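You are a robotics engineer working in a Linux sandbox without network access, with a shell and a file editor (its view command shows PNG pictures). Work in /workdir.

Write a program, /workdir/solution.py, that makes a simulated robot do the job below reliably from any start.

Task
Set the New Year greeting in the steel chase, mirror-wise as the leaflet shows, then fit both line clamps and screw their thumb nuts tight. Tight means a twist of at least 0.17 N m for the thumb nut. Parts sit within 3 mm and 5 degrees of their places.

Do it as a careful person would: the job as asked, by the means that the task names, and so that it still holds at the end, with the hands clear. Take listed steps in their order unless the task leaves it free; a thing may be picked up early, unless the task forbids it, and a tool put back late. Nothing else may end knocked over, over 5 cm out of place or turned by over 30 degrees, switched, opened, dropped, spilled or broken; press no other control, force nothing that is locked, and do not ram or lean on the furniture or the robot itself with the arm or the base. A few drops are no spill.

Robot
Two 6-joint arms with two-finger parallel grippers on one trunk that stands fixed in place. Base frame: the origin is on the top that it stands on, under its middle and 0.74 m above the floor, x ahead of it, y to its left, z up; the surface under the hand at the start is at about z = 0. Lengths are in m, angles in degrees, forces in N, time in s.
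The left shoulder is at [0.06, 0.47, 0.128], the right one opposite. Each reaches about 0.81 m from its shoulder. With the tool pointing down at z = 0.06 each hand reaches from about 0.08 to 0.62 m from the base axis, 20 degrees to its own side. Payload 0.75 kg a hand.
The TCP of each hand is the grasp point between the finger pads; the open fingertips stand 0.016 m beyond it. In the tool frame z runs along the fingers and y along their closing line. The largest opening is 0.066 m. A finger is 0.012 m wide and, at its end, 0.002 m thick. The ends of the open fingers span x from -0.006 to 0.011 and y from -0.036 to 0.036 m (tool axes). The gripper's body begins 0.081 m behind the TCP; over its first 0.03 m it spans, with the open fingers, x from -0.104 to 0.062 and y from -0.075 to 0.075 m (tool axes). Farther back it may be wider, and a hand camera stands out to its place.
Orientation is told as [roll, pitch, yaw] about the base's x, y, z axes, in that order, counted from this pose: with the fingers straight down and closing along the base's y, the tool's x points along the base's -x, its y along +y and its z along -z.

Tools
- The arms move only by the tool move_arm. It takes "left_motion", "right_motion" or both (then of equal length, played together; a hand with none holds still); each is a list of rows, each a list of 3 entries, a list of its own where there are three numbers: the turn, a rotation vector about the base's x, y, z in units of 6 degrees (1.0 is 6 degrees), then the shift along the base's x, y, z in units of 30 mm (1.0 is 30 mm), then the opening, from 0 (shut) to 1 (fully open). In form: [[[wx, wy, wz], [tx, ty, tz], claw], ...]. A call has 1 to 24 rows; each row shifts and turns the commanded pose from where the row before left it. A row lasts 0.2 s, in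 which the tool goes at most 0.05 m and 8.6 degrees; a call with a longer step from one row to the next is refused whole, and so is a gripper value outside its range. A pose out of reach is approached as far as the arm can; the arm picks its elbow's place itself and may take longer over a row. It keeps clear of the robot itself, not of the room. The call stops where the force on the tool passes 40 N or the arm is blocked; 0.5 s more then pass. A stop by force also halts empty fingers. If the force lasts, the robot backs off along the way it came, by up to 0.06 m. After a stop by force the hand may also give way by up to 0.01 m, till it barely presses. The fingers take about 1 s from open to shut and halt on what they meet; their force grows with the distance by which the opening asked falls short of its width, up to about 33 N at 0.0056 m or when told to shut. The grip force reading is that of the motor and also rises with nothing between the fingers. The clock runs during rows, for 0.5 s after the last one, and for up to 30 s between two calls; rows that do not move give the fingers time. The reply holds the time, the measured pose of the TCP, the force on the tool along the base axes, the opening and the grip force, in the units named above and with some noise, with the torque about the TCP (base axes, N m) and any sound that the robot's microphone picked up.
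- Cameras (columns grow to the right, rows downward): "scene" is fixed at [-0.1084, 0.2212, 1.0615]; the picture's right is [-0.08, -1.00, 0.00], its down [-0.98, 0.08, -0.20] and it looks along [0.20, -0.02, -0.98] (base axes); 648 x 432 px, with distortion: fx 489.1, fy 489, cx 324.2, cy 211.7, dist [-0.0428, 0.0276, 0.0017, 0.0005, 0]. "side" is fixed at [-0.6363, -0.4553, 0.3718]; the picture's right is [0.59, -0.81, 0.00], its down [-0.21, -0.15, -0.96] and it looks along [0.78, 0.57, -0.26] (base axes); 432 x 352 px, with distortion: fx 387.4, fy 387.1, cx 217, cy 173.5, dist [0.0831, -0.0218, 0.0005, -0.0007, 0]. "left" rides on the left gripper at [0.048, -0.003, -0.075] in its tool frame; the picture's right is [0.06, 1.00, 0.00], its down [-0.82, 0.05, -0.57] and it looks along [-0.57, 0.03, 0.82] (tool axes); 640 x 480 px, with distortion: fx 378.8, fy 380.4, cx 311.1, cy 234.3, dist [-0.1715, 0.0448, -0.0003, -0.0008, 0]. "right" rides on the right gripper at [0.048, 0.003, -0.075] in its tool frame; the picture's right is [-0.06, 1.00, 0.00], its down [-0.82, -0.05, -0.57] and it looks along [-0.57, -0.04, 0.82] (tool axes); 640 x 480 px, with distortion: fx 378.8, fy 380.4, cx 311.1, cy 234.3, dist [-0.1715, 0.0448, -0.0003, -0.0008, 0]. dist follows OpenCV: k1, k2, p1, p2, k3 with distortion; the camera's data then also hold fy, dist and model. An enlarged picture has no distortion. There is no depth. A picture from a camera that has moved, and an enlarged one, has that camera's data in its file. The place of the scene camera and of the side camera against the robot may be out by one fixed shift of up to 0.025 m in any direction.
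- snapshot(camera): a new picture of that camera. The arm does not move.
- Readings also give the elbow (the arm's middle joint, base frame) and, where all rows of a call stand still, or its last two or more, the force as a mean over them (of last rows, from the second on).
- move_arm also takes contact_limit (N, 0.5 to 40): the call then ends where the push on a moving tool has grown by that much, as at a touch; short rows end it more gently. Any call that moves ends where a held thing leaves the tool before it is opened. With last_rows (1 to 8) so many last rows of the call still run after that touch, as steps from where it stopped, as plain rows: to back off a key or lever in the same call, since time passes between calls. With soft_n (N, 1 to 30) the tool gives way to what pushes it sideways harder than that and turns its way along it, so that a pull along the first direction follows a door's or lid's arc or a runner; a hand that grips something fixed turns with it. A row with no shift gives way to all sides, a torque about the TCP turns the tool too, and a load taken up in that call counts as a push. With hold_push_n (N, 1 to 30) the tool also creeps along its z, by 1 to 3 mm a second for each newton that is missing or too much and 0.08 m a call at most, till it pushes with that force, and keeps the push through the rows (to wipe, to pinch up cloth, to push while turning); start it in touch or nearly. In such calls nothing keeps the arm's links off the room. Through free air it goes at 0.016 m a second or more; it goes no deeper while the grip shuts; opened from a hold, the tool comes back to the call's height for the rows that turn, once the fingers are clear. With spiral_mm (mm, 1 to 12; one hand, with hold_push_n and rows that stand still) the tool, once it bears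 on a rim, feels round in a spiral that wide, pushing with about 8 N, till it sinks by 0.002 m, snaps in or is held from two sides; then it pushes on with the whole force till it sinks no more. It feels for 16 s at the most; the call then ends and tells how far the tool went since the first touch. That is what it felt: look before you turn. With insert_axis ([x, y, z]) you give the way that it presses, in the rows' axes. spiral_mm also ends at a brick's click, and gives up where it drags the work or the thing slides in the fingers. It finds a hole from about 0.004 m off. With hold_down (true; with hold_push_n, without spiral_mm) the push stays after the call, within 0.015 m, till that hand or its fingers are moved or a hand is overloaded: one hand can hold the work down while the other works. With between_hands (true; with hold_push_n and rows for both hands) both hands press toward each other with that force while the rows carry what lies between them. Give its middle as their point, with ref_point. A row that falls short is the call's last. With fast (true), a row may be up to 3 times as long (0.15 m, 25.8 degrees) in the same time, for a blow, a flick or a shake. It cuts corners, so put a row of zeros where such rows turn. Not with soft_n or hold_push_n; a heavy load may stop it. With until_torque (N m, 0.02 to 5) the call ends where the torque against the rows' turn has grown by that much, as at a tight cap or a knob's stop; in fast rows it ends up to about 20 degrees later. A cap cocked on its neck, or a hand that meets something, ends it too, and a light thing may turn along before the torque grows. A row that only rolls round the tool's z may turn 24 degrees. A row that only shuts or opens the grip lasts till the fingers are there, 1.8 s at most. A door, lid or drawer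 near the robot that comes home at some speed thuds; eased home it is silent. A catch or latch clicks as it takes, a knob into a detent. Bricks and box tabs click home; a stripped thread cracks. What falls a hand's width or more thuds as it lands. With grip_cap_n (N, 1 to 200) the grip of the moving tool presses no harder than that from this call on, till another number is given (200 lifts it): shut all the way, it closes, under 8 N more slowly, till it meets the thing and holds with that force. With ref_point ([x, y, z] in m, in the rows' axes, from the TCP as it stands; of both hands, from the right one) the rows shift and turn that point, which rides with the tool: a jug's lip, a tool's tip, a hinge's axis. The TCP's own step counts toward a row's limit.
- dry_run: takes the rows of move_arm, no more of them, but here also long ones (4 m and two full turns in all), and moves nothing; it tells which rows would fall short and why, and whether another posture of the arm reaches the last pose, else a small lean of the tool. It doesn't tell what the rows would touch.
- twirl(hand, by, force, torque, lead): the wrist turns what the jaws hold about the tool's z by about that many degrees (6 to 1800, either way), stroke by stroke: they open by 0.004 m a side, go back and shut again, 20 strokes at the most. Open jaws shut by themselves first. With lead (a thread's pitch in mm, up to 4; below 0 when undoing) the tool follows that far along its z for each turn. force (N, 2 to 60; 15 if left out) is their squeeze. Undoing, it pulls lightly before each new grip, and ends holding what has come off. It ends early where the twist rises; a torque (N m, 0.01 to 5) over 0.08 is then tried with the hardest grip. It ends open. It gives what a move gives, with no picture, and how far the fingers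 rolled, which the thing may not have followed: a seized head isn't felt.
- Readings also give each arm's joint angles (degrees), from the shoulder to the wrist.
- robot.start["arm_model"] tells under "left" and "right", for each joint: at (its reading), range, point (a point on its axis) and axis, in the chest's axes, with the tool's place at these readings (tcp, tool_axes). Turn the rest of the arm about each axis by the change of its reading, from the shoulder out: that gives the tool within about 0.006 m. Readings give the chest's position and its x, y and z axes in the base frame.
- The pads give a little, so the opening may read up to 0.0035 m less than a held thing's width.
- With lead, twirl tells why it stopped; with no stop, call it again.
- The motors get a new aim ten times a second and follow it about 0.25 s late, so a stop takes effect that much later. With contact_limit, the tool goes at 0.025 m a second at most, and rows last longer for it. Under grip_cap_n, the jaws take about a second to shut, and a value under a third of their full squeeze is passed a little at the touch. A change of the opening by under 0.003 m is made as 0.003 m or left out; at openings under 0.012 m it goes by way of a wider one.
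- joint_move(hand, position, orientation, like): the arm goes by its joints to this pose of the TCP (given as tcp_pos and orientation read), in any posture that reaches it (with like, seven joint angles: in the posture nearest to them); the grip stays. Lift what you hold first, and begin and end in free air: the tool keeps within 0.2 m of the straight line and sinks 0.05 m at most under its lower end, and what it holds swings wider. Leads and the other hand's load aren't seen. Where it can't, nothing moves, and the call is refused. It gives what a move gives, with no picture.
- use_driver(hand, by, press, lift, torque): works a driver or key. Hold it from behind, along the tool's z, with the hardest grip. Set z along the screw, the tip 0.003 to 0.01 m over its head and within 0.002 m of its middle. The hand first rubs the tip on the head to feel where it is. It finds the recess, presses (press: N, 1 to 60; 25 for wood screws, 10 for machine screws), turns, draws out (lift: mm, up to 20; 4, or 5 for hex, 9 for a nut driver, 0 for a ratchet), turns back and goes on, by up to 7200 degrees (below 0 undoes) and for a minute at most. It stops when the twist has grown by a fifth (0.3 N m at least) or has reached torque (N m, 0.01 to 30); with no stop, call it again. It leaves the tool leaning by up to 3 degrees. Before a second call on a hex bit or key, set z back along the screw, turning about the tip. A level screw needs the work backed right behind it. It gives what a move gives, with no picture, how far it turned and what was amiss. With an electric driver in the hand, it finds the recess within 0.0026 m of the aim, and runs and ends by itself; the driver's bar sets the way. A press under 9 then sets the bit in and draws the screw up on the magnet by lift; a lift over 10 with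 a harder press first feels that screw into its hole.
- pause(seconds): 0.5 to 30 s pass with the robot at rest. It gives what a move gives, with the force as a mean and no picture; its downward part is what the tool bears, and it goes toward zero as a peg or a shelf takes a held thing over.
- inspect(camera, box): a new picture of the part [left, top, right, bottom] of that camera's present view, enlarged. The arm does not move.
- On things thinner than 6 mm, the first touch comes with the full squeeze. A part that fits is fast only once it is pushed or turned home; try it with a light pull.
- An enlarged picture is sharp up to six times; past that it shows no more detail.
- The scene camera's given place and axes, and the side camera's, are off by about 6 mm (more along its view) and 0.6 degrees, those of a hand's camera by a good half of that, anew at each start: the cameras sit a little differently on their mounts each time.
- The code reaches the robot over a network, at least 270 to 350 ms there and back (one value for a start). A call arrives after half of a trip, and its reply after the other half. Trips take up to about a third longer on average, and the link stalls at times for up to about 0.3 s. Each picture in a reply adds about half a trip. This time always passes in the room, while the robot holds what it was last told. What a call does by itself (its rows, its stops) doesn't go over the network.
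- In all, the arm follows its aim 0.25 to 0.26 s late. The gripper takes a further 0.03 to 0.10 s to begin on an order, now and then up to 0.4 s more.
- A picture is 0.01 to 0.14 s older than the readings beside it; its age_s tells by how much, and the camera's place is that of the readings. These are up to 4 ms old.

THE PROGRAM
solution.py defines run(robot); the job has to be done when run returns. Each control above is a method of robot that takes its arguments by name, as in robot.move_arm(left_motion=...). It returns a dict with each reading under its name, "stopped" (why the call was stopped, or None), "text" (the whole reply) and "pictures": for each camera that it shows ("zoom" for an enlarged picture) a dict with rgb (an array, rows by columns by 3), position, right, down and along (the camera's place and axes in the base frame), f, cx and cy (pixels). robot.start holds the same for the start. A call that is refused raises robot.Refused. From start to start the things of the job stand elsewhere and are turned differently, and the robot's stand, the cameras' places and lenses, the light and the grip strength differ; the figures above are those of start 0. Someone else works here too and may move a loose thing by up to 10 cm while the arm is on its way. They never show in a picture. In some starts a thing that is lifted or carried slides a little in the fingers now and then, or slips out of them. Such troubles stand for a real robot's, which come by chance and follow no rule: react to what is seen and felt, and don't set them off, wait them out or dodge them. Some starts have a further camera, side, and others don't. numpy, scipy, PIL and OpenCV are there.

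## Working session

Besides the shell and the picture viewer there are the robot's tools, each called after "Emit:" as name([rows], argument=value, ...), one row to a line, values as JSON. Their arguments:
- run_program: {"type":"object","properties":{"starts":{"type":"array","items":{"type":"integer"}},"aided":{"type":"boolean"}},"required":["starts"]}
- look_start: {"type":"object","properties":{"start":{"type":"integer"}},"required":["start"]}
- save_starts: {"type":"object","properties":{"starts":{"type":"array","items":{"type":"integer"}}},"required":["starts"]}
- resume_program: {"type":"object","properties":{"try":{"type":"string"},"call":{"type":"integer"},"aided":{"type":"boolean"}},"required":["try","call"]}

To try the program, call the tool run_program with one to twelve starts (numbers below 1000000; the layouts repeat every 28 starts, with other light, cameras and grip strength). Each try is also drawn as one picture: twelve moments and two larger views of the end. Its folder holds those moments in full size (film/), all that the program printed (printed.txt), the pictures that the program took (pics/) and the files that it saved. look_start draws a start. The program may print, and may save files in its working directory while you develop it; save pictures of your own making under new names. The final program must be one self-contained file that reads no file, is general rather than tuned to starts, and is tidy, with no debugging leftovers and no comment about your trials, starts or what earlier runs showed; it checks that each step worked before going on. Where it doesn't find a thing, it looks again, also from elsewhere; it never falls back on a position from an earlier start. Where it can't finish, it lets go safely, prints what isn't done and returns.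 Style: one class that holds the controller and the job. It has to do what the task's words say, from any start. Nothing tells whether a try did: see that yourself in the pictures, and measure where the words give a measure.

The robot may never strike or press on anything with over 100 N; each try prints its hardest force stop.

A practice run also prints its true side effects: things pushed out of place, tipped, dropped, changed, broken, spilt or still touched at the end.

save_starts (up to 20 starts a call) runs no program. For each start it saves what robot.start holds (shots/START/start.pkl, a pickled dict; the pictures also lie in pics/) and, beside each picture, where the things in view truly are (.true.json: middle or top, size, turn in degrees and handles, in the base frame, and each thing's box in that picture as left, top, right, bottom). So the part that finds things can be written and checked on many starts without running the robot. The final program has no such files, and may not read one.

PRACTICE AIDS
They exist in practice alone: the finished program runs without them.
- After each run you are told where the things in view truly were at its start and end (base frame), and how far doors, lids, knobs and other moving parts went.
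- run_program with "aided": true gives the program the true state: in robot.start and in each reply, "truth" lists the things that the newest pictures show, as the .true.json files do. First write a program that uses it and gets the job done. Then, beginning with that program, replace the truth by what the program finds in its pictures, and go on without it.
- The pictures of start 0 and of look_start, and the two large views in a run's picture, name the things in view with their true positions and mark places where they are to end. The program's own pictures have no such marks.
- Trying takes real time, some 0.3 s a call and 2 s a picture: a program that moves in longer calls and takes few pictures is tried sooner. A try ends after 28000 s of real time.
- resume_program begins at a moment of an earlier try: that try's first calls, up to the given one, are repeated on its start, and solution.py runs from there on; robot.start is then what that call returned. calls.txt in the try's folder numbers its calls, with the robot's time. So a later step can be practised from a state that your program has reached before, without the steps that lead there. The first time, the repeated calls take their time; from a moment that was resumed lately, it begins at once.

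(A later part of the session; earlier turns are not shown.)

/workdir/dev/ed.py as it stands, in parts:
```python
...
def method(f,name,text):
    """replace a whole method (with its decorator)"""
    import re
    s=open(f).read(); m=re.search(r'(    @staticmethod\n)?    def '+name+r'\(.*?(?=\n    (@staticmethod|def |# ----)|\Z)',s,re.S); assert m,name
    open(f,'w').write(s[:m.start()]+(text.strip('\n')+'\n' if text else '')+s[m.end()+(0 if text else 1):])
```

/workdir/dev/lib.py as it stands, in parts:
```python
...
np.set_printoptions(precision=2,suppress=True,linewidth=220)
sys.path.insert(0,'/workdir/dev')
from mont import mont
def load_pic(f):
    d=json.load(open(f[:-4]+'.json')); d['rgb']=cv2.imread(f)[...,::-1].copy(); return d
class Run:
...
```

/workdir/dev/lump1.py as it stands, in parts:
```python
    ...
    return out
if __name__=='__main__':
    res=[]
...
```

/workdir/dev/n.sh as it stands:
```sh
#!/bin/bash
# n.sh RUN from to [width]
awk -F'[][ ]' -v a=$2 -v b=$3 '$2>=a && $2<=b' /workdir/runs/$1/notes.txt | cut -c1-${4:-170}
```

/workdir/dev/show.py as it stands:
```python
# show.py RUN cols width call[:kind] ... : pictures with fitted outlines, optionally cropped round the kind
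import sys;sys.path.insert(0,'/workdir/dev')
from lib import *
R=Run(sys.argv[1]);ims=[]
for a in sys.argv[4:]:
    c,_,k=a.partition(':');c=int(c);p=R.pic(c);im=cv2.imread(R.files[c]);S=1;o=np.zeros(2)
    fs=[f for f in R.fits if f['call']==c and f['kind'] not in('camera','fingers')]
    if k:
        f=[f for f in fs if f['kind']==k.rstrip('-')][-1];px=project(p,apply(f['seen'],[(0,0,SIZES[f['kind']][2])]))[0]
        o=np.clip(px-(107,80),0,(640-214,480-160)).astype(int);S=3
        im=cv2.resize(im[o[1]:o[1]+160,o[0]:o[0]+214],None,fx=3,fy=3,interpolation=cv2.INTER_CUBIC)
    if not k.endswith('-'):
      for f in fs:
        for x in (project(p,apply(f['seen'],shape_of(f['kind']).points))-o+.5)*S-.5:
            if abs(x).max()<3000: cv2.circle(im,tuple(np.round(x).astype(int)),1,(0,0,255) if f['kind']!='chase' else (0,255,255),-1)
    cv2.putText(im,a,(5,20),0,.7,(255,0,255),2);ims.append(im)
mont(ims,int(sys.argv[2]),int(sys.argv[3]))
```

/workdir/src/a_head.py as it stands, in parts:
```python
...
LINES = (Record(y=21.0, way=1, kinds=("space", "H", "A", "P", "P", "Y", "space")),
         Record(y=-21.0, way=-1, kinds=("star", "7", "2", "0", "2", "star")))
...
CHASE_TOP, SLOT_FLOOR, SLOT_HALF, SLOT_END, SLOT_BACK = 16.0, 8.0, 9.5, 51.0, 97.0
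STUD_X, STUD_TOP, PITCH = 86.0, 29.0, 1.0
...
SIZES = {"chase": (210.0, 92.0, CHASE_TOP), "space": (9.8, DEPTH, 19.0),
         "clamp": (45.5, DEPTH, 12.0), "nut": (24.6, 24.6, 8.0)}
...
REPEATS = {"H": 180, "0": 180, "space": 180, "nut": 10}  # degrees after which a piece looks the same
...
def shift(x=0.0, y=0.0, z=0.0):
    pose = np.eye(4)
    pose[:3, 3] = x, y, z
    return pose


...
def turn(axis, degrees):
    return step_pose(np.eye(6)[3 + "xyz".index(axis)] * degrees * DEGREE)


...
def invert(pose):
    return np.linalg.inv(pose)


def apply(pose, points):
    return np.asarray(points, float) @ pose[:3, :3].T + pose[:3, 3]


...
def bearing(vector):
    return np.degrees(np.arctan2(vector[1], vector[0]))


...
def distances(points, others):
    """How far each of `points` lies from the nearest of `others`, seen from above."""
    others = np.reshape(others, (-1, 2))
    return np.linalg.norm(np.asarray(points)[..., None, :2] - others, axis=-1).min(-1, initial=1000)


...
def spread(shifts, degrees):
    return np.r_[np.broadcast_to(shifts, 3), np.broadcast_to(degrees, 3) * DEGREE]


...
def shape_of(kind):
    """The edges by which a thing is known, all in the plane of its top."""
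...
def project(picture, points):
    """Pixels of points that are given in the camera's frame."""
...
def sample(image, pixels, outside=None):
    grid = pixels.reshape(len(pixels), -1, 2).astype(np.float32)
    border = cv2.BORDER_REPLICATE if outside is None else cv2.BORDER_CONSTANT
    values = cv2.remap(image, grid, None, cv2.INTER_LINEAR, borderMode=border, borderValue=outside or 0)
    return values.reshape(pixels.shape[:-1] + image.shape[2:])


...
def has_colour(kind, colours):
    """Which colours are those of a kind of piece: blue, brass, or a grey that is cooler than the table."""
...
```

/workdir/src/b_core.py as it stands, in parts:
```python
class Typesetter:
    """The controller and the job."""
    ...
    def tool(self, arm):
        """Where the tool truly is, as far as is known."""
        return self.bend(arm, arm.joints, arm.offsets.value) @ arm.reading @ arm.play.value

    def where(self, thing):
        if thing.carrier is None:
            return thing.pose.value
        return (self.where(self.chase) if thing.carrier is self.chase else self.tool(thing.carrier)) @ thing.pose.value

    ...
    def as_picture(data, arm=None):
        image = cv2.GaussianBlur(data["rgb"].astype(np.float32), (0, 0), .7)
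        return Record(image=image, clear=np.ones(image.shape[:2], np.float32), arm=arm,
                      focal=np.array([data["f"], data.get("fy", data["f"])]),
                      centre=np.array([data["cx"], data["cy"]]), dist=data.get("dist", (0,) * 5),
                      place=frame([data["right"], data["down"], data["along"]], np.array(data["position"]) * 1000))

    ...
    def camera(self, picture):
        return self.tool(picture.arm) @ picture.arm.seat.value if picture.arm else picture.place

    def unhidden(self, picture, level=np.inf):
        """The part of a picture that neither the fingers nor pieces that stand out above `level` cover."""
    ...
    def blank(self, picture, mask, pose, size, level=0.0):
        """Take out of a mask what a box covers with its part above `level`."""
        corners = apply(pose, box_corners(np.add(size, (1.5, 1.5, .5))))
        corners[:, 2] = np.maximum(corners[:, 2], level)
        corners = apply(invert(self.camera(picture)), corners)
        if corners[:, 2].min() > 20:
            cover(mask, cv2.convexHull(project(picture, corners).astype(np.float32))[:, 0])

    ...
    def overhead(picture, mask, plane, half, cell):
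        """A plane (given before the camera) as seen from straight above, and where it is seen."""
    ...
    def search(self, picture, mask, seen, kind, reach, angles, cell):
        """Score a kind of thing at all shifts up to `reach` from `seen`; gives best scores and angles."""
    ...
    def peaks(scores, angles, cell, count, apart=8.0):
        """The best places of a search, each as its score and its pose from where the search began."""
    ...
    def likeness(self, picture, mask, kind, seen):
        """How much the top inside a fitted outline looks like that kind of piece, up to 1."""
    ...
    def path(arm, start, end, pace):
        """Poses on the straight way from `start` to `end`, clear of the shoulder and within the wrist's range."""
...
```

View /workdir/tmp/m.png

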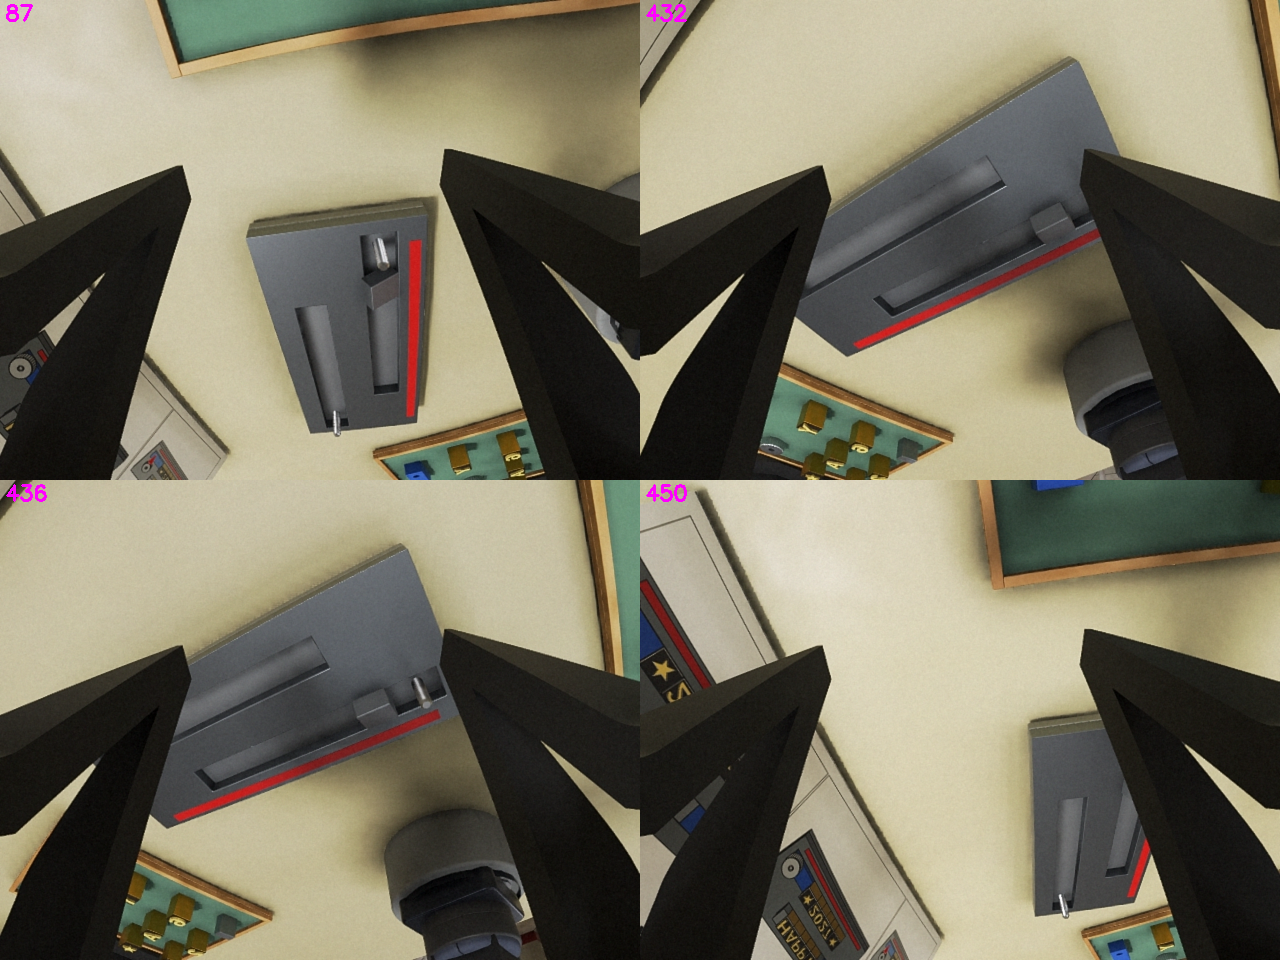

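```bash
cd /workdir; python - <<'E'
import glob,re,pickle,numpy as np
for d in sorted(glob.glob('runs/0[12]*_start*')):
    try: N=open(d+'/notes.txt').read().split('\n')
    except: continue
    for i,l in enumerate(N):
        if 'slipped out' in l and not any('DROP' in x for x in N[max(0,i-3):i]):
            n=int(re.match(r'\[(\d+)',l)[1])
            L=pickle.load(open(d+'/log.pkl','rb'))['log']
            if isinstance(L,list): L=dict(enumerate(L,1))
            pk=[int(re.match(r'\[(\d+)',x)[1]) for x in N[:i] if 'picked' in x]
            r=L[n][2];arm='left' if 'left_motion' in L[n][1] else 'right'
            print(d[5:],l[:50],'calls since pick',n-pk[-1] if pk else None,'pick at',L[pk[-1]][2][arm+'_tcp_pos'] if pk else '','stop at',r[arm+'_tcp_pos'],str(r['stopped'])[:40])
E
```

```text
019_start0 [276 386s] SETBACK the 7 slipped out calls since pick 2 pick at [0.027, -0.1707, 0.0336] stop at [0.105, -0.0604, 0.0804] stopped in row 6 (right hand): the held 
019_start4 [128 170s] SETBACK the A slipped out calls since pick 1 pick at [0.2146, 0.2753, 0.0341] stop at [0.2129, 0.2806, 0.0749] stopped in row 4 (left hand): the held t
019_start4 [394 522s] SETBACK the 0 slipped out calls since pick 2 pick at [0.2077, -0.2904, 0.0343] stop at [0.2071, -0.2905, 0.0791] stopped in row 1 (right hand): the held 
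024_start37 [204 287s] SETBACK the Y slipped out calls since pick 2 pick at [0.2757, 0.2627, 0.0332] stop at [0.1916, 0.0837, 0.0741] stopped in row 8 (left hand): the held t
024_start38 [90 134s] SETBACK the space slipped out calls since pick 2 pick at [0.2016, -0.1858, 0.0344] stop at [0.1586, -0.026, 0.0778] stopped in row 6 (right hand): the held 
024_start38 [108 161s] SETBACK the space slipped out calls since pick 2 pick at [0.0375, 0.2131, 0.0324] stop at [0.1128, 0.0605, 0.0766] stopped in row 7 (left hand): the held t
024_start53 [392 519s] SETBACK the clamp slipped out calls since pick 2 pick at [0.1975, 0.2009, 0.0289] stop at [0.2089, 0.1082, 0.0744] stopped in row 15 (left hand): the held 
026_start0 [148 223s] SETBACK the 2 slipped out calls since pick 1 pick at [0.0362, 0.263, 0.0346] stop at [0.0353, 0.2629, 0.0743] stopped in row 3 (left hand): the held t
027_start53 [83 119s] SETBACK the star slipped out calls since pick 1 pick at [0.1451, -0.2466, 0.0341] stop at [0.1448, -0.2455, 0.0753] stopped in row 3 (right hand): the held 
```

```bash
cd /workdir; mkdir -p tmp/src_v4; cp src/*.py tmp/src_v4/; cat > dev/brk.py <<'E'
import sys;sys.path.insert(0,'/workdir/dev')
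from lib import *
def views(run):
    R=Run(run);S=R.L['saves']
    for f in R.fits:
        if f['kind']!='camera': continue
        ks=[k for k in S if k<=f['call']]
        if not ks: continue
        j=Typesetter.__new__(Typesetter);vars(j).update(pickle.loads(S[max(ks)]))
        j.tool=lambda a,f=f:f['tool'];j.chase.pose.value=f['chase']
        pic=Typesetter.as_picture(load_pic(R.files[f['call']]),Record(opening=f['op'],seat=Record(value=f['seat'])))
        yield f['call'],j,pic,R.L['truths'][f['call']]
def brk(self,picture):
    chase,cell=self.where(self.chase),.5
    off=picture.clear.copy();self.blank(picture,off,chase@shift(z=CHASE_TOP),(200,87,0))
    mask=self.unhidden(picture,0)*(1-off)
    for line in LINES:
        self.blank(picture,mask,chase@shift(line.way*SLOT_END,line.y,SLOT_FLOOR),(2,21,8))
        self.blank(picture,mask,chase@shift(-line.way*SLOT_BACK,line.y,SLOT_FLOOR),(2,21,8))
        self.blank(picture,mask,chase@shift(-line.way*STUD_X,line.y,SLOT_FLOOR),(8,8,22))
        self.blank(picture,mask,chase@shift(line.way*90,-39.5,CHASE_TOP),(3,8,0))
    image,clear=self.overhead(picture,mask,invert(self.camera(picture))@chase@shift(z=22),210,cell)
    L=cv2.GaussianBlur(np.log(image+12),(0,0),.5,sigmaY=1.5)
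    g=np.abs(L[:,2:]-L[:,:-2]).max(2) if 0 else np.abs((L[:,2:]-L[:,:-2]).mean(2))
    clear=cv2.erode(np.uint8(clear>.99),np.ones((3,5)))[:,1:-1]
    return image[110:310,1:-1],(g*clear)[110:310],clear[110:310]
if __name__=='__main__':
    ims=[]
    for c,j,pic,T in views(sys.argv[1]):
        if np.linalg.norm(j.tool(0)[:2,3]-j.where(j.chase)[:2,3])>130: continue
        im,g,cl=brk(j,pic)
        if cl.mean()<.3: continue
        a=np.clip(im*1.3,0,255).astype(np.uint8)[...,::-1].copy();b=cv2.cvtColor(np.clip(g*1500,0,255).astype(np.uint8),8);b[cl==0]=(80,0,0)
        cv2.putText(a,str(c),(2,14),0,.5,(255,0,255),1);ims.append(np.vstack([a,b]))
        if len(ims)==9: break
    while len(ims)%3: ims.append(ims[0]*0)
    cv2.imwrite('tmp/m.png',np.vstack([np.hstack(ims[i:i+3]) for i in range(0,len(ims),3)]))
E
python dev/brk.py 028_start0
```

```text
(no output)
```

View /workdir/tmp/m.png

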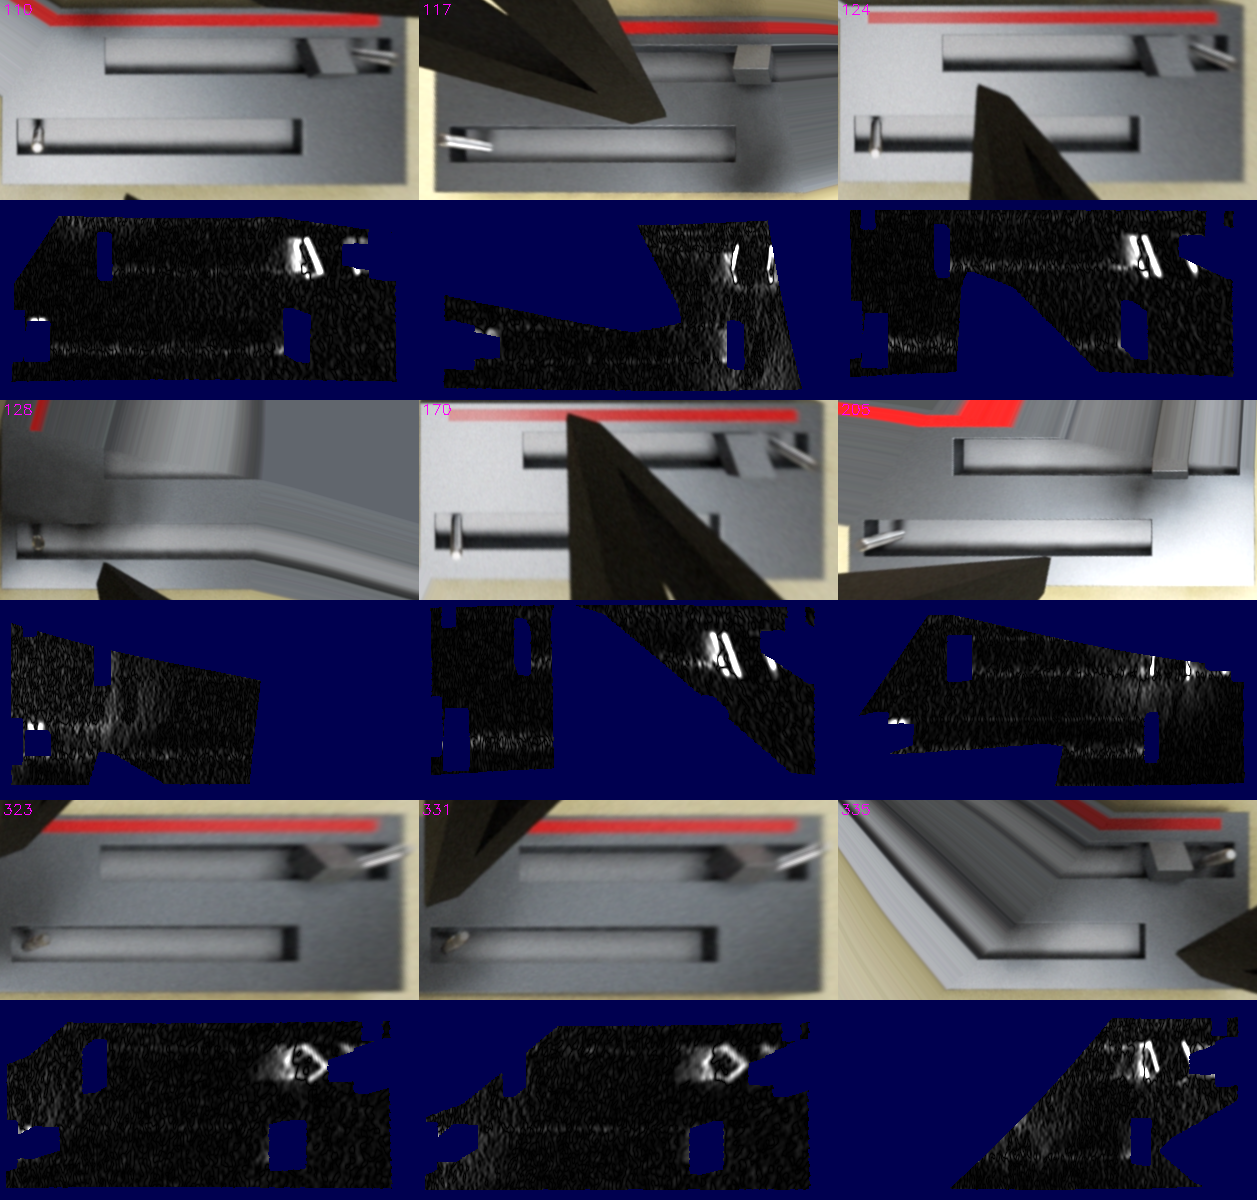

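```bash
cd /workdir; grep -E "DROP|LUMP|black|PLAN|plan|SETBACK|STEP|picked|arrive|PLACED" runs/028_start54/notes.txt | cut -c1-170 | awk '!/none true/ || NR%3==0' | head -90
```

```text
[80 116s] STEP 0 space
[81 116s]  plan left space cost 0.0 head 180 tilt 0 [305.1 306.3]
[87 128s]   arrive [-0.2  0.3  0.1] calls 1
[89 130s]   picked [-0.4  0.  -1.5] op 16.8 N 33.3
[91 134s] DROP space 6 8
[92 136s] SETBACK the space slipped out
[92 136s] STEP 0 space
[129 192s]  LUMP space [371.2 158.4] none true space [334. 160.  26.] tilt 0
[366 612s]  LUMP space [334.1 160.7] none true space [334. 160.  26.] tilt 0
[590 998s] SETBACK not to be found: space
[590 998s] STEP 0 space
[607 1025s]  LUMP space [244.  151.6] none true space [334. 160.  26.] tilt 0
[849 1443s]  LUMP space [177.  -86.3] none true clamp [ 361. -196.   13.] tilt 0
[897 1523s]  LUMP space [333.8 164.5] [330.1 159.7  16.   89.4] [ 9.8 17.7] true space [334. 160.  26.] tilt 0
[898 1523s]  plan left lump cost 1.2 head -90 tilt 0 [333.6 159.7] -> [307.4 312.3   7. ] J [ 0. 59. 48.] [-0. 48. -0.]
[903 1532s]   arrive [ 0.3 -0.2  0.6] calls 1
[904 1533s]   picked [-0.5  0.  -1.5] op 8.9 N 33.3
[916 1548s]  plan left space cost 0.0 head 180 tilt 0 [304.1 307.3]
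[923 1562s]   arrive [ 0.3  0.9 -0. ] calls 1
[925 1563s]   picked [-0.4  0.  -0.6] op 16.8 N 32.8
[938 1579s]   PLACED space [ 0.2 -0.2  0.   0.  -0.  -0.2] chase [363.8  65.2  95.4]
[938 1579s] STEP 1 H
[942 1586s]  plan right H cost 5.8 head -0 tilt -32 [ 388.6 -271. ]
[948 1597s]   arrive [ 0.3 -0.3  0.2] calls 1
[950 1599s]   picked [-0.5  0.  -2. ] op 16.8 N 33.3
[952 1604s] DROP H 4 13
[953 1605s] SETBACK the H slipped out
[953 1605s] STEP 1 H
[993 1668s]  plan right H cost 9.7 head -0 tilt -32 [ 375.1 -174.6]
[1002 1684s] SETBACK the fingers do not get into place
[1002 1684s]   arrive [-2.5 -0.2 -1.9] calls 4
[1003 1685s] STEP 1 H
[1004 1685s]  plan right H cost 10.5 head -0 tilt -32 [ 375.7 -174.3]
[1010 1693s]   arrive [-0.2 -0.8 -0.4] calls 1
[1012 1695s]   picked [-1.1  0.  -1.1] op 16.8 N 33.2
[1025 1711s]   PLACED H [ 0.9  0.1  0.1  0.1 -0.1 -0.1] chase [364.   64.7  95.3]
[1025 1711s] STEP 2 A
[1026 1711s]  plan right A cost 4.7 head -0 tilt -32 [ 462.1 -185.4]
[1033 1722s]   arrive [-0.4  0.3 -0.7] calls 1
[1035 1724s]   picked [ 0.2  0.  -0.1] op 17.0 N 32.9
[1037 1728s] DROP A 7 11
[1038 1730s] SETBACK the A slipped out
[1038 1730s] STEP 2 A
[1046 1744s]  LUMP A [410.3 -19.9] [408.4 -22.3  16.   11.3] [26.1 20.2] true A [413. -23.  25.] tilt 90
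[1047 1744s]  plan right lump cost 6.4 head -0 tilt -15 [407.8 -22.4] -> [ 460.3 -180.3    7. ] J [-12.  63.  49.] [  16.   69. -102.]
[1052 1756s]   arrive [ 0.5  0.2 -0.6] calls 1
[1053 1757s]   picked [-0.   0.  -0.2] op 16.6 N 32.9
[1064 1774s]  LUMP A [ 460.3 -180.3] [ 459.7 -180.1    7.   126. ] [23.9 18.7] true A [ 463. -180.   16.] tilt 90
[1069 1784s]   black 0 0.22
[1070 1784s]  plan right lump cost 2.6 head -0 tilt 35 [ 452.9 -170.7] -> [ 468.2 -183.8   18.7] J [-35.  77. -64.] [-55.  56. 110.]
[1076 1797s]   arrive [-0.6  0.9  1.5] calls 1
[1077 1798s]   picked [ 1.8  0.  -2.6] op 16.6 N 32.4
[1090 1820s]  plan right A cost 4.6 head -0 tilt -24 [ 456.2 -180.7]
[1097 1834s]   arrive [-0.1 -0.2 -0. ] calls 1
[1099 1836s]   picked [-0.7  0.  -1.2] op 17.0 N 32.7
[1111 1852s]   PLACED A [ 1.3 -0.2 -0.   0.1 -0.   0.1] chase [364.1  64.7  95.2]
[1111 1852s] STEP 3 P
[1115 1860s]  plan left P cost 0.2 head 180 tilt 0 [354.3 295.9]
[1121 1869s]   arrive [ 0.2  0.6 -0.4] calls 1
[1123 1871s]   picked [-0.5  0.  -0.1] op 16.8 N 33.4
[1125 1875s] DROP P 7 9
[1126 1877s] SETBACK the P slipped out
[1126 1877s] STEP 3 P
[1134 1888s]  LUMP P [356.9 139.2] [356.1 141.2  16.   82.9] [24.5 19.5] true P [360. 141.  23.] tilt 90
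[1135 1888s]  plan left lump cost 1.8 head -90 tilt 0 [359.6 140.7] -> [355.8 299.6   7. ] J [ 0. 62. 41.] [-0. 51. -0.]
[1140 1898s]   arrive [ 0.1  0.3 -0.5] calls 1
[1141 1899s]   picked [-0.2  0.  -1.6] op 22.1 N 33.4
[1152 1914s]  LUMP P [355.8 299.6] [355.7 299.3   7.   60.3] [23.4 18.7] true P [361. 300.  14.] tilt 90
[1157 1923s]   black 0 0.15
[1162 1932s]   black 180 0.0
[1167 1939s]   black 90 0.01
[1172 1947s]   black 270 0.11
[1173 1947s]  plan left lump cost 1.2 head -90 tilt 35 [365.8 293.5] -> [363.3 303.7  16.2] J [ 0. 93.  0.] [-60.  53. 130.]
[1178 1960s]   arrive [-1.   1.2 -0.2] calls 1
[1179 1961s]   picked [ 1.2  0.  -0.2] op 22.1 N 33.1
[1190 1980s]  LUMP P [363.3 303.7] [357.8 298.6   7.  120.1] [23.3 15.6] true P [362. 299.  16.] tilt 90
[1195 1987s]   black 0 0.19
[1200 1996s]   black 180 0.0
[1205 2003s]   black 90 0.06
[1210 2012s]   black 270 0.0
[1211 2012s]  plan left lump cost 4.9 head -0 tilt 35 [352.  308.6] -> [365.8 303.2  18.4] J [67. 26. 75.] [-60.  53. 129.]
[1217 2028s]   arrive [ 1.3 -0.6 -0.8] calls 1
[1218 2030s]   picked [-0.1  0.  -0.3] op 13.2 N 33.1
[1230 2050s]  plan left P cost 1.0 head 180 tilt 0 [354.8 301.8]
[1237 2064s]   arrive [-0.3  0.3 -0.2] calls 1
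[1239 2065s]   picked [-0.3  0.  -0.4] op 16.8 N 32.9
[1254 2090s]   PLACED P [-3.1  0.2  0.  -0.  -0.2 -0.1] chase [363.9  65.1  95.3]
```

```bash
cd /workdir; cat dev/ed.py; cat > tmp/e1.py <<'E'
exec(open('dev/ed.py').read())
method(B,'patches','''    def cross_edges(self, picture, plane, half, cell):
        """Where something lies on the chase: it breaks the pattern, which is the same all along."""
        chase, beside = self.where(self.chase), picture.clear.copy()
        self.blank(picture, beside, chase @ shift(z=CHASE_TOP), (200, 87, 0))
        mask = self.unhidden(picture, 0) * (1 - beside)
        for line in LINES:
            for x, y, size in ((SLOT_END, line.y, (3, 21, 8)), (-SLOT_BACK, line.y, (3, 21, 8)),
                               (-STUD_X, line.y, (9, 9, 23)), (90, -39.5, (3, 8, 8))):
                self.blank(picture, mask, chase @ shift(line.way * x, y, SLOT_FLOOR), size)
        image, clear = self.overhead(picture, mask, plane, half, cell)
        slopes = np.gradient(cv2.GaussianBlur(np.log(image + 12).mean(2), (0, 0), .5, sigmaY=1.5), axis=1)
        marks = np.uint8(np.abs(slopes) > .04) & cv2.erode(np.uint8(clear > .99), np.ones((3, 5)))
        return cv2.morphologyEx(marks, cv2.MORPH_CLOSE, np.ones((3, int(22 / cell) | 1)), borderValue=0)

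    def patches(self, picture, kind, centre, reach):
        """Sharp patches in the colour of a kind of piece that no known thing accounts for, as rectangles."""
        mask, chase, cell, grey = self.unhidden(picture, 0), self.where(self.chase), .5, kind in ("space", "nut")
        plane = shift(*centre[:2], 22) @ turn("z", bearing(chase[:3, 0]))
        view = invert(self.camera(picture)) @ plane, int(reach / cell), cell
        if grey:
            self.blank(picture, mask, chase, self.chase.size)
        image, clear = self.overhead(picture, mask, *view)
        marks = self.cross_edges(picture, *view) if grey else 0
        disc = cv2.getStructuringElement(cv2.MORPH_ELLIPSE, (13, 13))
        coloured = cv2.morphologyEx(np.uint8(has_colour(kind, image) & (clear > .99)) | marks, cv2.MORPH_OPEN, disc)
        contrast, found = cv2.morphologyEx(image, cv2.MORPH_GRADIENT, np.ones((5, 5))).max(2) + 15.0 * marks, []
        for contour in cv2.findContours(coloured, cv2.RETR_EXTERNAL, cv2.CHAIN_APPROX_NONE)[0]:
            middle, sides, angle = cv2.minAreaRect(contour)
            sides, area = (np.array(sides) + 1) * cell, cv2.contourArea(contour) * cell ** 2
            fitting = area > max(100, .6 * sides.prod()) and sides.max() < 1.4 * np.linalg.norm(SIZES[kind])
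            if fitting and np.median(contrast[contour[:, 0, 1], contour[:, 0, 0]]) > 14:
                pose = plane @ shift(*(np.array(middle) * cell - reach)) @ turn("z", angle + 90 * sides.argmax())
                found.append(Record(kind=kind, pose=pose, sides=np.sort(sides)[::-1]))
        return found
''')
E
python tmp/e1.py; cat > dev/brk2.py <<'E'
import sys;sys.path.insert(0,'/workdir/dev')
from brk import *
for run in sys.argv[1:]:
    hit=[];miss=[];false=[]
    for c,j,pic,T in views(run):
        C=j.where(j.chase)
        if np.linalg.norm(j.tool(0)[:2,3]-C[:2,3])>150 or pic.arm.opening<60: continue
        S=[np.array(t['centre'])*1e3 for t in T or [] if 'blank' in t['name']]
        S=[s for s in S if (np.abs(apply(invert(C),s)[:2])<(105,46)).all() and distances(s,[j.where(t)[:2,3] for t in j.things if t is not j.chase])>8]
        P=[p for p in j.patches(pic,'space',C[:3,3],110) if (np.abs(apply(invert(C),p.pose[:3,3])[:2])<(115,56)).all()]
        for p in P:
            d=distances(p.pose[:3,3],[s[:2] for s in S]);(hit if d<20 else false).append((c,round(float(d)),*p.sides.round().tolist()))
        for s in S:
            px=project(pic,apply(invert(j.camera(pic)),s));m=cv2.erode(j.unhidden(pic),np.ones((41,41)),borderValue=0)
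            if sample(m,px[None,None],0)[0,0]>.99 and distances(s,[p.pose[:2,3] for p in P])>20: miss.append(c)
    print(run,'hit',hit,'\n miss',miss,'\n false',false)
E
python dev/brk2.py 028_start0 028_start54 028_start4
```

```text
A,B,C,T='/workdir/src/a_head.py','/workdir/src/b_core.py','/workdir/src/c_job.py','/workdir/dev/tail2.py'
def sub(f,a,b):
    s=open(f).read(); assert s.count(a)==1,(f,a,s.count(a)); open(f,'w').write(s.replace(a,b))
def method(f,name,text):
    """replace a whole method (with its decorator)"""
    import re
    s=open(f).read(); m=re.search(r'(    @staticmethod\n)?    def '+name+r'\(.*?(?=\n    (@staticmethod|def |# ----)|\Z)',s,re.S); assert m,name
    open(f,'w').write(s[:m.start()]+(text.strip('\n')+'\n' if text else '')+s[m.end()+(0 if text else 1):])
028_start0 hit [(110, 16, 21.0, 15.0), (117, 3, 24.0, 19.0), (205, 4, 20.0, 8.0), (323, 15, 22.0, 18.0), (327, 17, 22.0, 18.0), (331, 17, 20.0, 19.0), (339, 4, 26.0, 20.0), (432, 4, 22.0, 18.0), (436, 4, 24.0, 18.0), (443, 3, 26.0, 20.0), (489, 7, 34.0, 22.0), (493, 3, 24.0, 16.0), (493, 13, 21.0, 9.0), (497, 4, 27.0, 24.0), (518, 4, 26.0, 25.0), (523, 1, 27.0, 21.0), (681, 16, 18.0, 14.0), (745, 2, 26.0, 20.0), (752, 15, 17.0, 10.0), (766, 16, 24.0, 16.0), (812, 17, 23.0, 10.0), (851, 6, 22.0, 8.0), (1037, 4, 23.0, 23.0), (1044, 4, 25.0, 15.0), (1055, 4, 28.0, 22.0), (1082, 0, 27.0, 21.0), (1086, 5, 22.0, 10.0), (1093, 12, 20.0, 8.0)] 
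 miss [124, 170, 335, 416, 759, 808, 1018] 
 false []
028_start54 hit [(142, 4, 16.0, 10.0), (645, 3, 26.0, 10.0), (674, 9, 19.0, 12.0)] 
 miss [129, 134, 138, 259, 362, 366, 371, 375, 400, 429, 433, 440, 598, 607, 632, 637, 641, 649, 879, 883, 888, 893, 897] 
 false [(400, 119, 17.0, 9.0), (607, 125, 30.0, 24.0), (1046, 1000, 19.0, 8.0), (1130, 1000, 19.0, 13.0), (1134, 1000, 27.0, 22.0)]
028_start4 hit [] 
 miss [] 
 false []
```

```bash
cd /workdir; cat > tmp/v.py <<'E'
import sys;sys.path.insert(0,'/workdir/dev')
from brk import *
ims=[]
for c,j,pic,T in views('028_start54'):
    if c not in (129,134,138,362,366,371,375,607,883,888,897,400): continue
    im,g,cl=brk(j,pic)
    a=np.clip(im*1.3,0,255).astype(np.uint8)[...,::-1].copy();b=cv2.cvtColor(np.clip(g*1500,0,255).astype(np.uint8),8);b[cl==0]=(80,0,0)
    cv2.putText(a,str(c),(2,14),0,.5,(255,0,255),1);ims.append(np.vstack([a,b]))
while len(ims)%4: ims.append(ims[0]*0)
cv2.imwrite('tmp/m.png',cv2.resize(np.vstack([np.hstack(ims[i:i+4]) for i in range(0,len(ims),4)]),None,fx=.8,fy=.8))
E
python tmp/v.py
```

```text
(no output)
```

View /workdir/tmp/m.png

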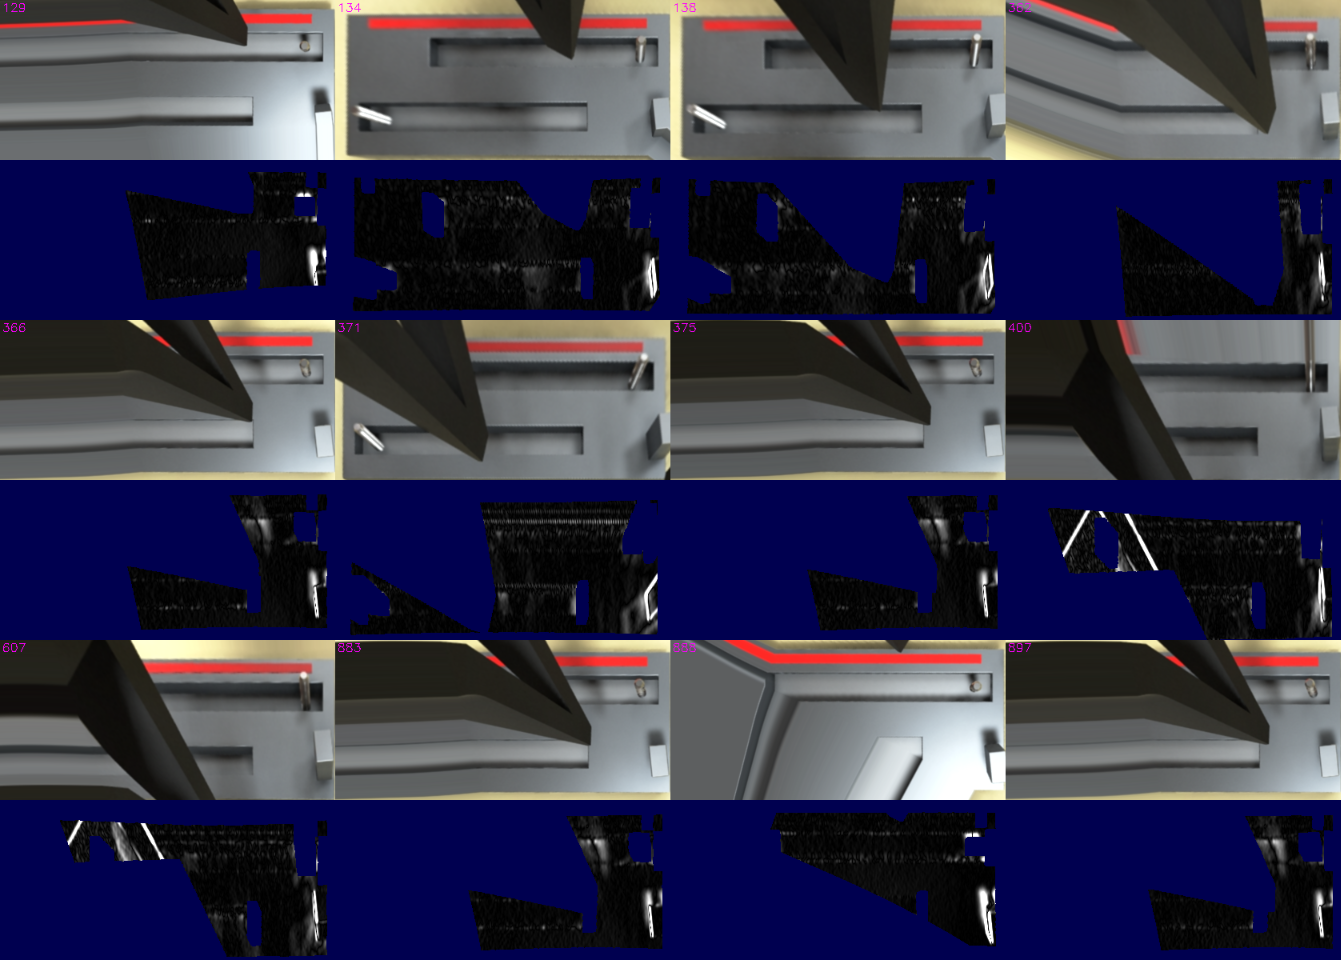

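```bash
cd /workdir; python - <<'E'
import glob,re,pickle,numpy as np
for d in sorted(glob.glob('runs/02[4-8]*_start*')):
    try: N=open(d+'/notes.txt').read().split('\n');L=pickle.load(open(d+'/log.pkl','rb'))['truths']
    except: continue
    t=[];f=[]
    for l in N:
        if ' spot ' not in l: continue
        n=int(re.match(r'\[(\d+)',l)[1]);near=' 30 ' in l
        for m in re.finditer(r'space:([\d.]+)@(-?\d+),(-?\d+),(-?\d+)',l):
            if m[4]=='7': continue
            S=[np.array(x['centre'][:2])*1e3 for x in L.get(n) or [] if 'blank' in x['name']]
            ok=any(np.hypot(*(s-np.array(m.group(2,3),float)))<15 for s in S)
            (t if ok else f).append(m[1][1:]+'P'*near+('' if ok else f'@{n}:{m[2]},{m[3]},{m[4]}'))
    if t or f: print(d[5:],'true',' '.join(t),'| false',' '.join(f))
E
```

```text
024_start37 true .33 .48 .36 .25 .37 | false .37@438:95,20,8 .33@587:493,221,0
024_start38 true .57 .51 .53 .42 .51 .50 .55 | false .44@112:152,-24,8 .26@333:334,158,0
024_start53 true .29 .45 | false 
028_start0 true .26 | false .41@124:224,106,8 .29@766:225,106,8 .36@1134:387,-85,0
028_start54 true .58 .45 .47 .62 .58 .44 .51P .40 .59 .51P | false .37@125:371,158,8 .27@259:385,16,8 .38@628:371,159,8 .25P@632:375,159,8 .37@879:372,141,8 .29@957:386,15,8 .29@961:383,17,8 .55@968:367,159,8
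```

```bash
cd /workdir; cat > tmp/v.py <<'E'
import sys;sys.path.insert(0,'/workdir/dev')
from brk import *
for c,self,picture,T in views('028_start54'):
    if c not in (366,375,883,897): continue
    self.shapes={k:shape_of(k) for k in SIZES};kind='space'
    for lev in (7,12,16):
        mask, origin = self.unhidden(picture), invert(self.camera(picture)) @ shift(334,160, lev)
        prior = np.diag(spread((2, 2, 3), (1, 1, 6)) ** 2)
        scores = self.search(picture, mask, origin, kind, 30, range(0, REPEATS.get(kind, 360), 10), 1.0)
        score, place = self.peaks(*scores, 1.0, 8)[0]
        fit = self.fit(picture, mask, self.shapes[kind], origin @ place, origin @ place, prior, (4, 3, 2, 2))
        print(c,lev,round(score,2),place[:2,3],round(fit.share,2),round(fit.shown,2),round(self.likeness(picture, mask, kind, fit.seen),2),(self.camera(picture)@fit.seen)[:3,3])
E
python tmp/v.py; dev/n.sh 028_start54 360 376 | grep -v TEXT
```

```text
366 7 0.78 [-5.  0.] 0.81 1.0 1.0 [329.02 159.98   7.62]
366 12 0.73 [-4.  0.] 0.94 1.0 1.0 [329.55 159.95  12.1 ]
366 16 0.73 [-5.  1.] 0.7 1.0 1.0 [329.79 160.19  15.39]
375 7 0.81 [-5.  0.] 0.81 1.0 1.0 [329.39 159.55   7.78]
375 12 0.76 [-4.  0.] 0.85 1.0 1.0 [329.7  159.67  11.46]
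375 16 0.73 [-4.  1.] 0.7 1.0 1.0 [330.01 160.    15.39]
883 7 0.81 [-5.  0.] 0.81 1.0 1.0 [329.15 159.83   7.7 ]
883 12 0.74 [-4.  0.] 1.0 1.0 1.0 [329.62 159.84  12.65]
883 16 0.72 [-5.  1.] 0.69 1.0 1.0 [329.77 160.07  15.09]
897 7 0.84 [-5.  0.] 0.81 1.0 1.0 [329.17 159.74   7.73]
897 12 0.76 [-4.  0.] 1.0 1.0 1.0 [329.78 159.99  13.23]
897 16 0.7 [-4.  0.] 0.98 1.0 1.0 [329.82 160.1   15.1 ]
[362 605s]    spot [324.1 180. ] 90 space:0.58@334,161,8/90
[366 612s]    spot [334.1 160.7] 30 
[366 612s]  LUMP space [334.1 160.7] none true space [334. 160.  26.] tilt 0
[371 618s]    spot [333.6 107.1] 90 space:0.45@334,164,8/89
[375 624s]    spot [333.9 164.2] 30 
[375 624s]  LUMP space [333.9 164.2] none true space [334. 160.  26.] tilt 0
```

```bash
cd /workdir; grep -E "DROP|LUMP|black|PLAN|plan|SETBACK|STEP|picked|arrive|PLACED" runs/028_start4/notes.txt | cut -c1-170 | head -90
```

```text
[76 104s] STEP 0 space
[77 104s]  plan left space cost 0.0 head -0 tilt 0 [173.1 217.6]
[83 115s]   arrive [ 1.2 -0.2 -0.1] calls 1
[85 117s]   picked [-1.1  0.  -0.8] op 17.0 N 29.7
[87 121s] DROP space 2 8
[88 122s] SETBACK the space slipped out
[88 122s] STEP 0 space
[96 133s]  LUMP space [200.3 169.8] [200.1 168.9   0.  102.5] [17.4 16.5] true space [199. 170.   5.] tilt 90
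[97 133s]  plan left lump cost 2.6 head 180 tilt 0 [200.9 165.5] -> [173.9 217.6   7. ] J [ -0.  49. -12.] [ -0.  47. -89.]
[102 142s]   arrive [ 0.8 -0.2  0.1] calls 1
[103 144s]   picked [-1.   0.  -0.9] op 17.0 N 30.1
[114 163s]  LUMP space [173.9 217.6] [175.  217.4   7.   24. ] [19.8 18.8] true space [175. 218.  12.] tilt 90
[115 163s]  plan left lump cost 1.5 head -0 tilt -43 [167.8 214.2] -> [183.1 221.   16.7] J [-41.  68. 143.] [-37.  64. -42.]
[120 172s]   arrive [ 0.5  0.2 -1.3] calls 1
[121 174s]   picked [-1.2  0.   0.6] op 17.0 N 30.1
[133 197s]  LUMP space [183.1 221. ] none true space [176. 217.  17.] tilt 0
[134 197s]  plan left space cost 0.0 head -0 tilt 0 [176.5 216.3]
[141 211s]   arrive [ 0.8 -0.4  0.2] calls 1
[143 213s]   picked [-0.9  0.  -0.8] op 17.0 N 29.9
[156 229s]   PLACED space [-0.5 -0.1 -0.1  0.   0.1  0.1] chase [240.1  42.6 -56.3]
[156 229s] STEP 1 H
[157 229s]  plan left H cost 0.0 head -0 tilt 0 [297.2 347.3]
[164 239s]   arrive [-0.9 -0.1  0.4] calls 1
[166 241s]   picked [ 0.8  0.  -1.2] op 17.0 N 30.2
[168 245s] DROP H 10 12
[169 247s] SETBACK the H slipped out
[169 247s] STEP 1 H
[182 262s]  LUMP H [272.1 133. ] [282.4 113.8   0.  120.1] [23.6 18.4] true H [280. 114.   9.] tilt 90
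[183 262s]  plan left lump cost 2.4 head -90 tilt 0 [285.4 115.5] -> [178.1 216.9   7. ] J [ 0. 57. 88.] [-0. 48. -0.]
[188 271s]   arrive [-0.2  0.5 -0.2] calls 1
[189 272s]   picked [ 0.1  0.  -0.7] op 22.4 N 30.0
[200 289s]  LUMP H [178.1 216.9] [178.3 215.8   7.   24.4] [24.5 19. ] true H [177. 217.  16.] tilt 90
[205 298s]   black 0 0.02
[210 307s]   black 180 0.01
[215 313s]   black 90 0.01
[220 322s]   black 270 0.02
[221 322s]  plan left lump cost 1.9 head -90 tilt 35 [183.1 205.2] -> [187.1 215.   16.3] J [-0. 86. -0.] [-60.  53. 136.]
[226 334s]   arrive [-0.3  0.5  1.1] calls 1
[227 335s]   picked [ 0.5  0.  -1.7] op 22.4 N 29.9
[243 358s]  LUMP H [187.1 215. ] [178.4 214.1   7.   84.8] [23.9 18.3] true H [177. 215.  16.] tilt 90
[248 365s]   black 0 0.16
[253 374s]   black 180 0.0
[258 380s]   black 90 0.01
[263 389s]   black 270 0.0
[264 389s]  plan left lump cost 2.9 head 180 tilt -43 [179.1 221.9] -> [179.2 223.3  18.7] J [  87.   34. -132.] [-12.  85. -16.]
[272 403s] SETBACK the fingers do not get into place
[272 403s]   arrive [ 3.  -1.3  0.1] calls 4
[273 404s] STEP 1 H
[281 416s]  LUMP H [176.9 212.2] [178.5 214.1   7.   84. ] [23.8 18.4] true H [177. 215.  16.] tilt 90
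[282 416s]  plan left lump cost 2.5 head -90 tilt 0 [182.  213.8] -> [178.1 216.9   7. ] J [ 0. 48. 58.] [-0. 48. -0.]
[287 424s]   arrive [ 0.6 -0.3 -0.5] calls 1
[288 426s]   picked [-1.   0.  -0.7] op 22.4 N 30.0
[299 442s]  LUMP H [178.1 216.9] [177.4 215.8   7.   24.4] [24.4 18.1] true H [177. 217.  16.] tilt 90
[304 451s]   black 0 0.25
[305 451s]  plan left lump cost 1.9 head -0 tilt 35 [188.  220.6] -> [186.7 214.9  19. ] J [36. 63. 42.] [-59.  54. 136.]
[311 464s]   arrive [ 0.3  0.5 -0.8] calls 1
[312 465s]   picked [0.2 0.  1.1] op 15.9 N 30.4
[323 482s]  LUMP H [186.7 214.9] none true H [174. 216.  19.] tilt 0
[324 482s]  plan left H cost 0.0 head -0 tilt 0 [174.8 211.7]
[331 494s]   arrive [ 1.1  0.1 -0.3] calls 1
[333 496s]   picked [-1.6  0.  -0.3] op 17.0 N 30.2
[345 510s]   PLACED H [ 0.3 -0.2 -0.1  0.1  0.2  0.1] chase [240.   42.6 -56.3]
[345 510s] STEP 2 A
[346 510s]  plan left A cost 0.0 head -0 tilt 0 [211.2 275.2]
[353 520s]   arrive [ 1.4 -0.7 -1.1] calls 1
[355 521s]   picked [-1.5  0.   0.6] op 17.0 N 29.8
[357 526s] DROP A 3 9
[358 527s] SETBACK the A slipped out
[358 527s] STEP 2 A
[379 555s]  LUMP A [242.4 189.9] [252.6 178.1   0.  152.2] [23.  18.2] true A [251. 179.   9.] tilt 90
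[380 555s]  plan left lump cost 2.9 head 90 tilt 0 [251. 175.] -> [178.1 216.9   7. ] J [ -0.  51. -61.] [-0. 48. -0.]
[385 566s]   arrive [ 0.1 -0.5 -0.5] calls 1
[386 567s]   picked [-0.2  0.  -0.8] op 22.4 N 30.2
[397 583s]  LUMP A [178.1 216.9] [177.3 217.8   7.   25.5] [24.1 19.1] true A [176. 219.  16.] tilt 90
[402 592s]   black 0 0.31
[403 592s]  plan left lump cost 1.8 head -0 tilt 35 [187.9 222.8] -> [172.1 210.1  18.8] J [36. 62. 43.] [  59.   54. -136.]
[409 605s]   arrive [-0.   1.3  0.7] calls 1
[410 606s]   picked [ 0.4  0.  -1.1] op 17.0 N 30.2
[422 629s]  LUMP A [172.1 210.1] none true A [176. 220.  19.] tilt 0
[423 629s]  plan left A cost 0.0 head -0 tilt 0 [175.3 215.5]
[430 642s]   arrive [-0.2 -0.2  0.3] calls 1
[432 644s]   picked [-0.   0.  -1.6] op 17.0 N 30.4
[444 658s]   PLACED A [ 0.  -0.1  0.  -0.  -0.   0. ] chase [240.2  42.5 -56.3]
[444 658s] STEP 3 P
[445 658s]  plan left P cost 0.8 head -0 tilt 0 [150.6 315.9]
[452 668s]   arrive [ 1.9  0.2 -0.6] calls 1
[454 670s]   picked [-2.8  0.   0. ] op 17.0 N 30.4
[456 674s] DROP P 6 10
[457 676s] SETBACK the P slipped out
[457 676s] STEP 3 P
```

```bash
cd /workdir; python dev/show.py 028_start4 2 560 205 210 248 304
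```

```text
(no output)
```

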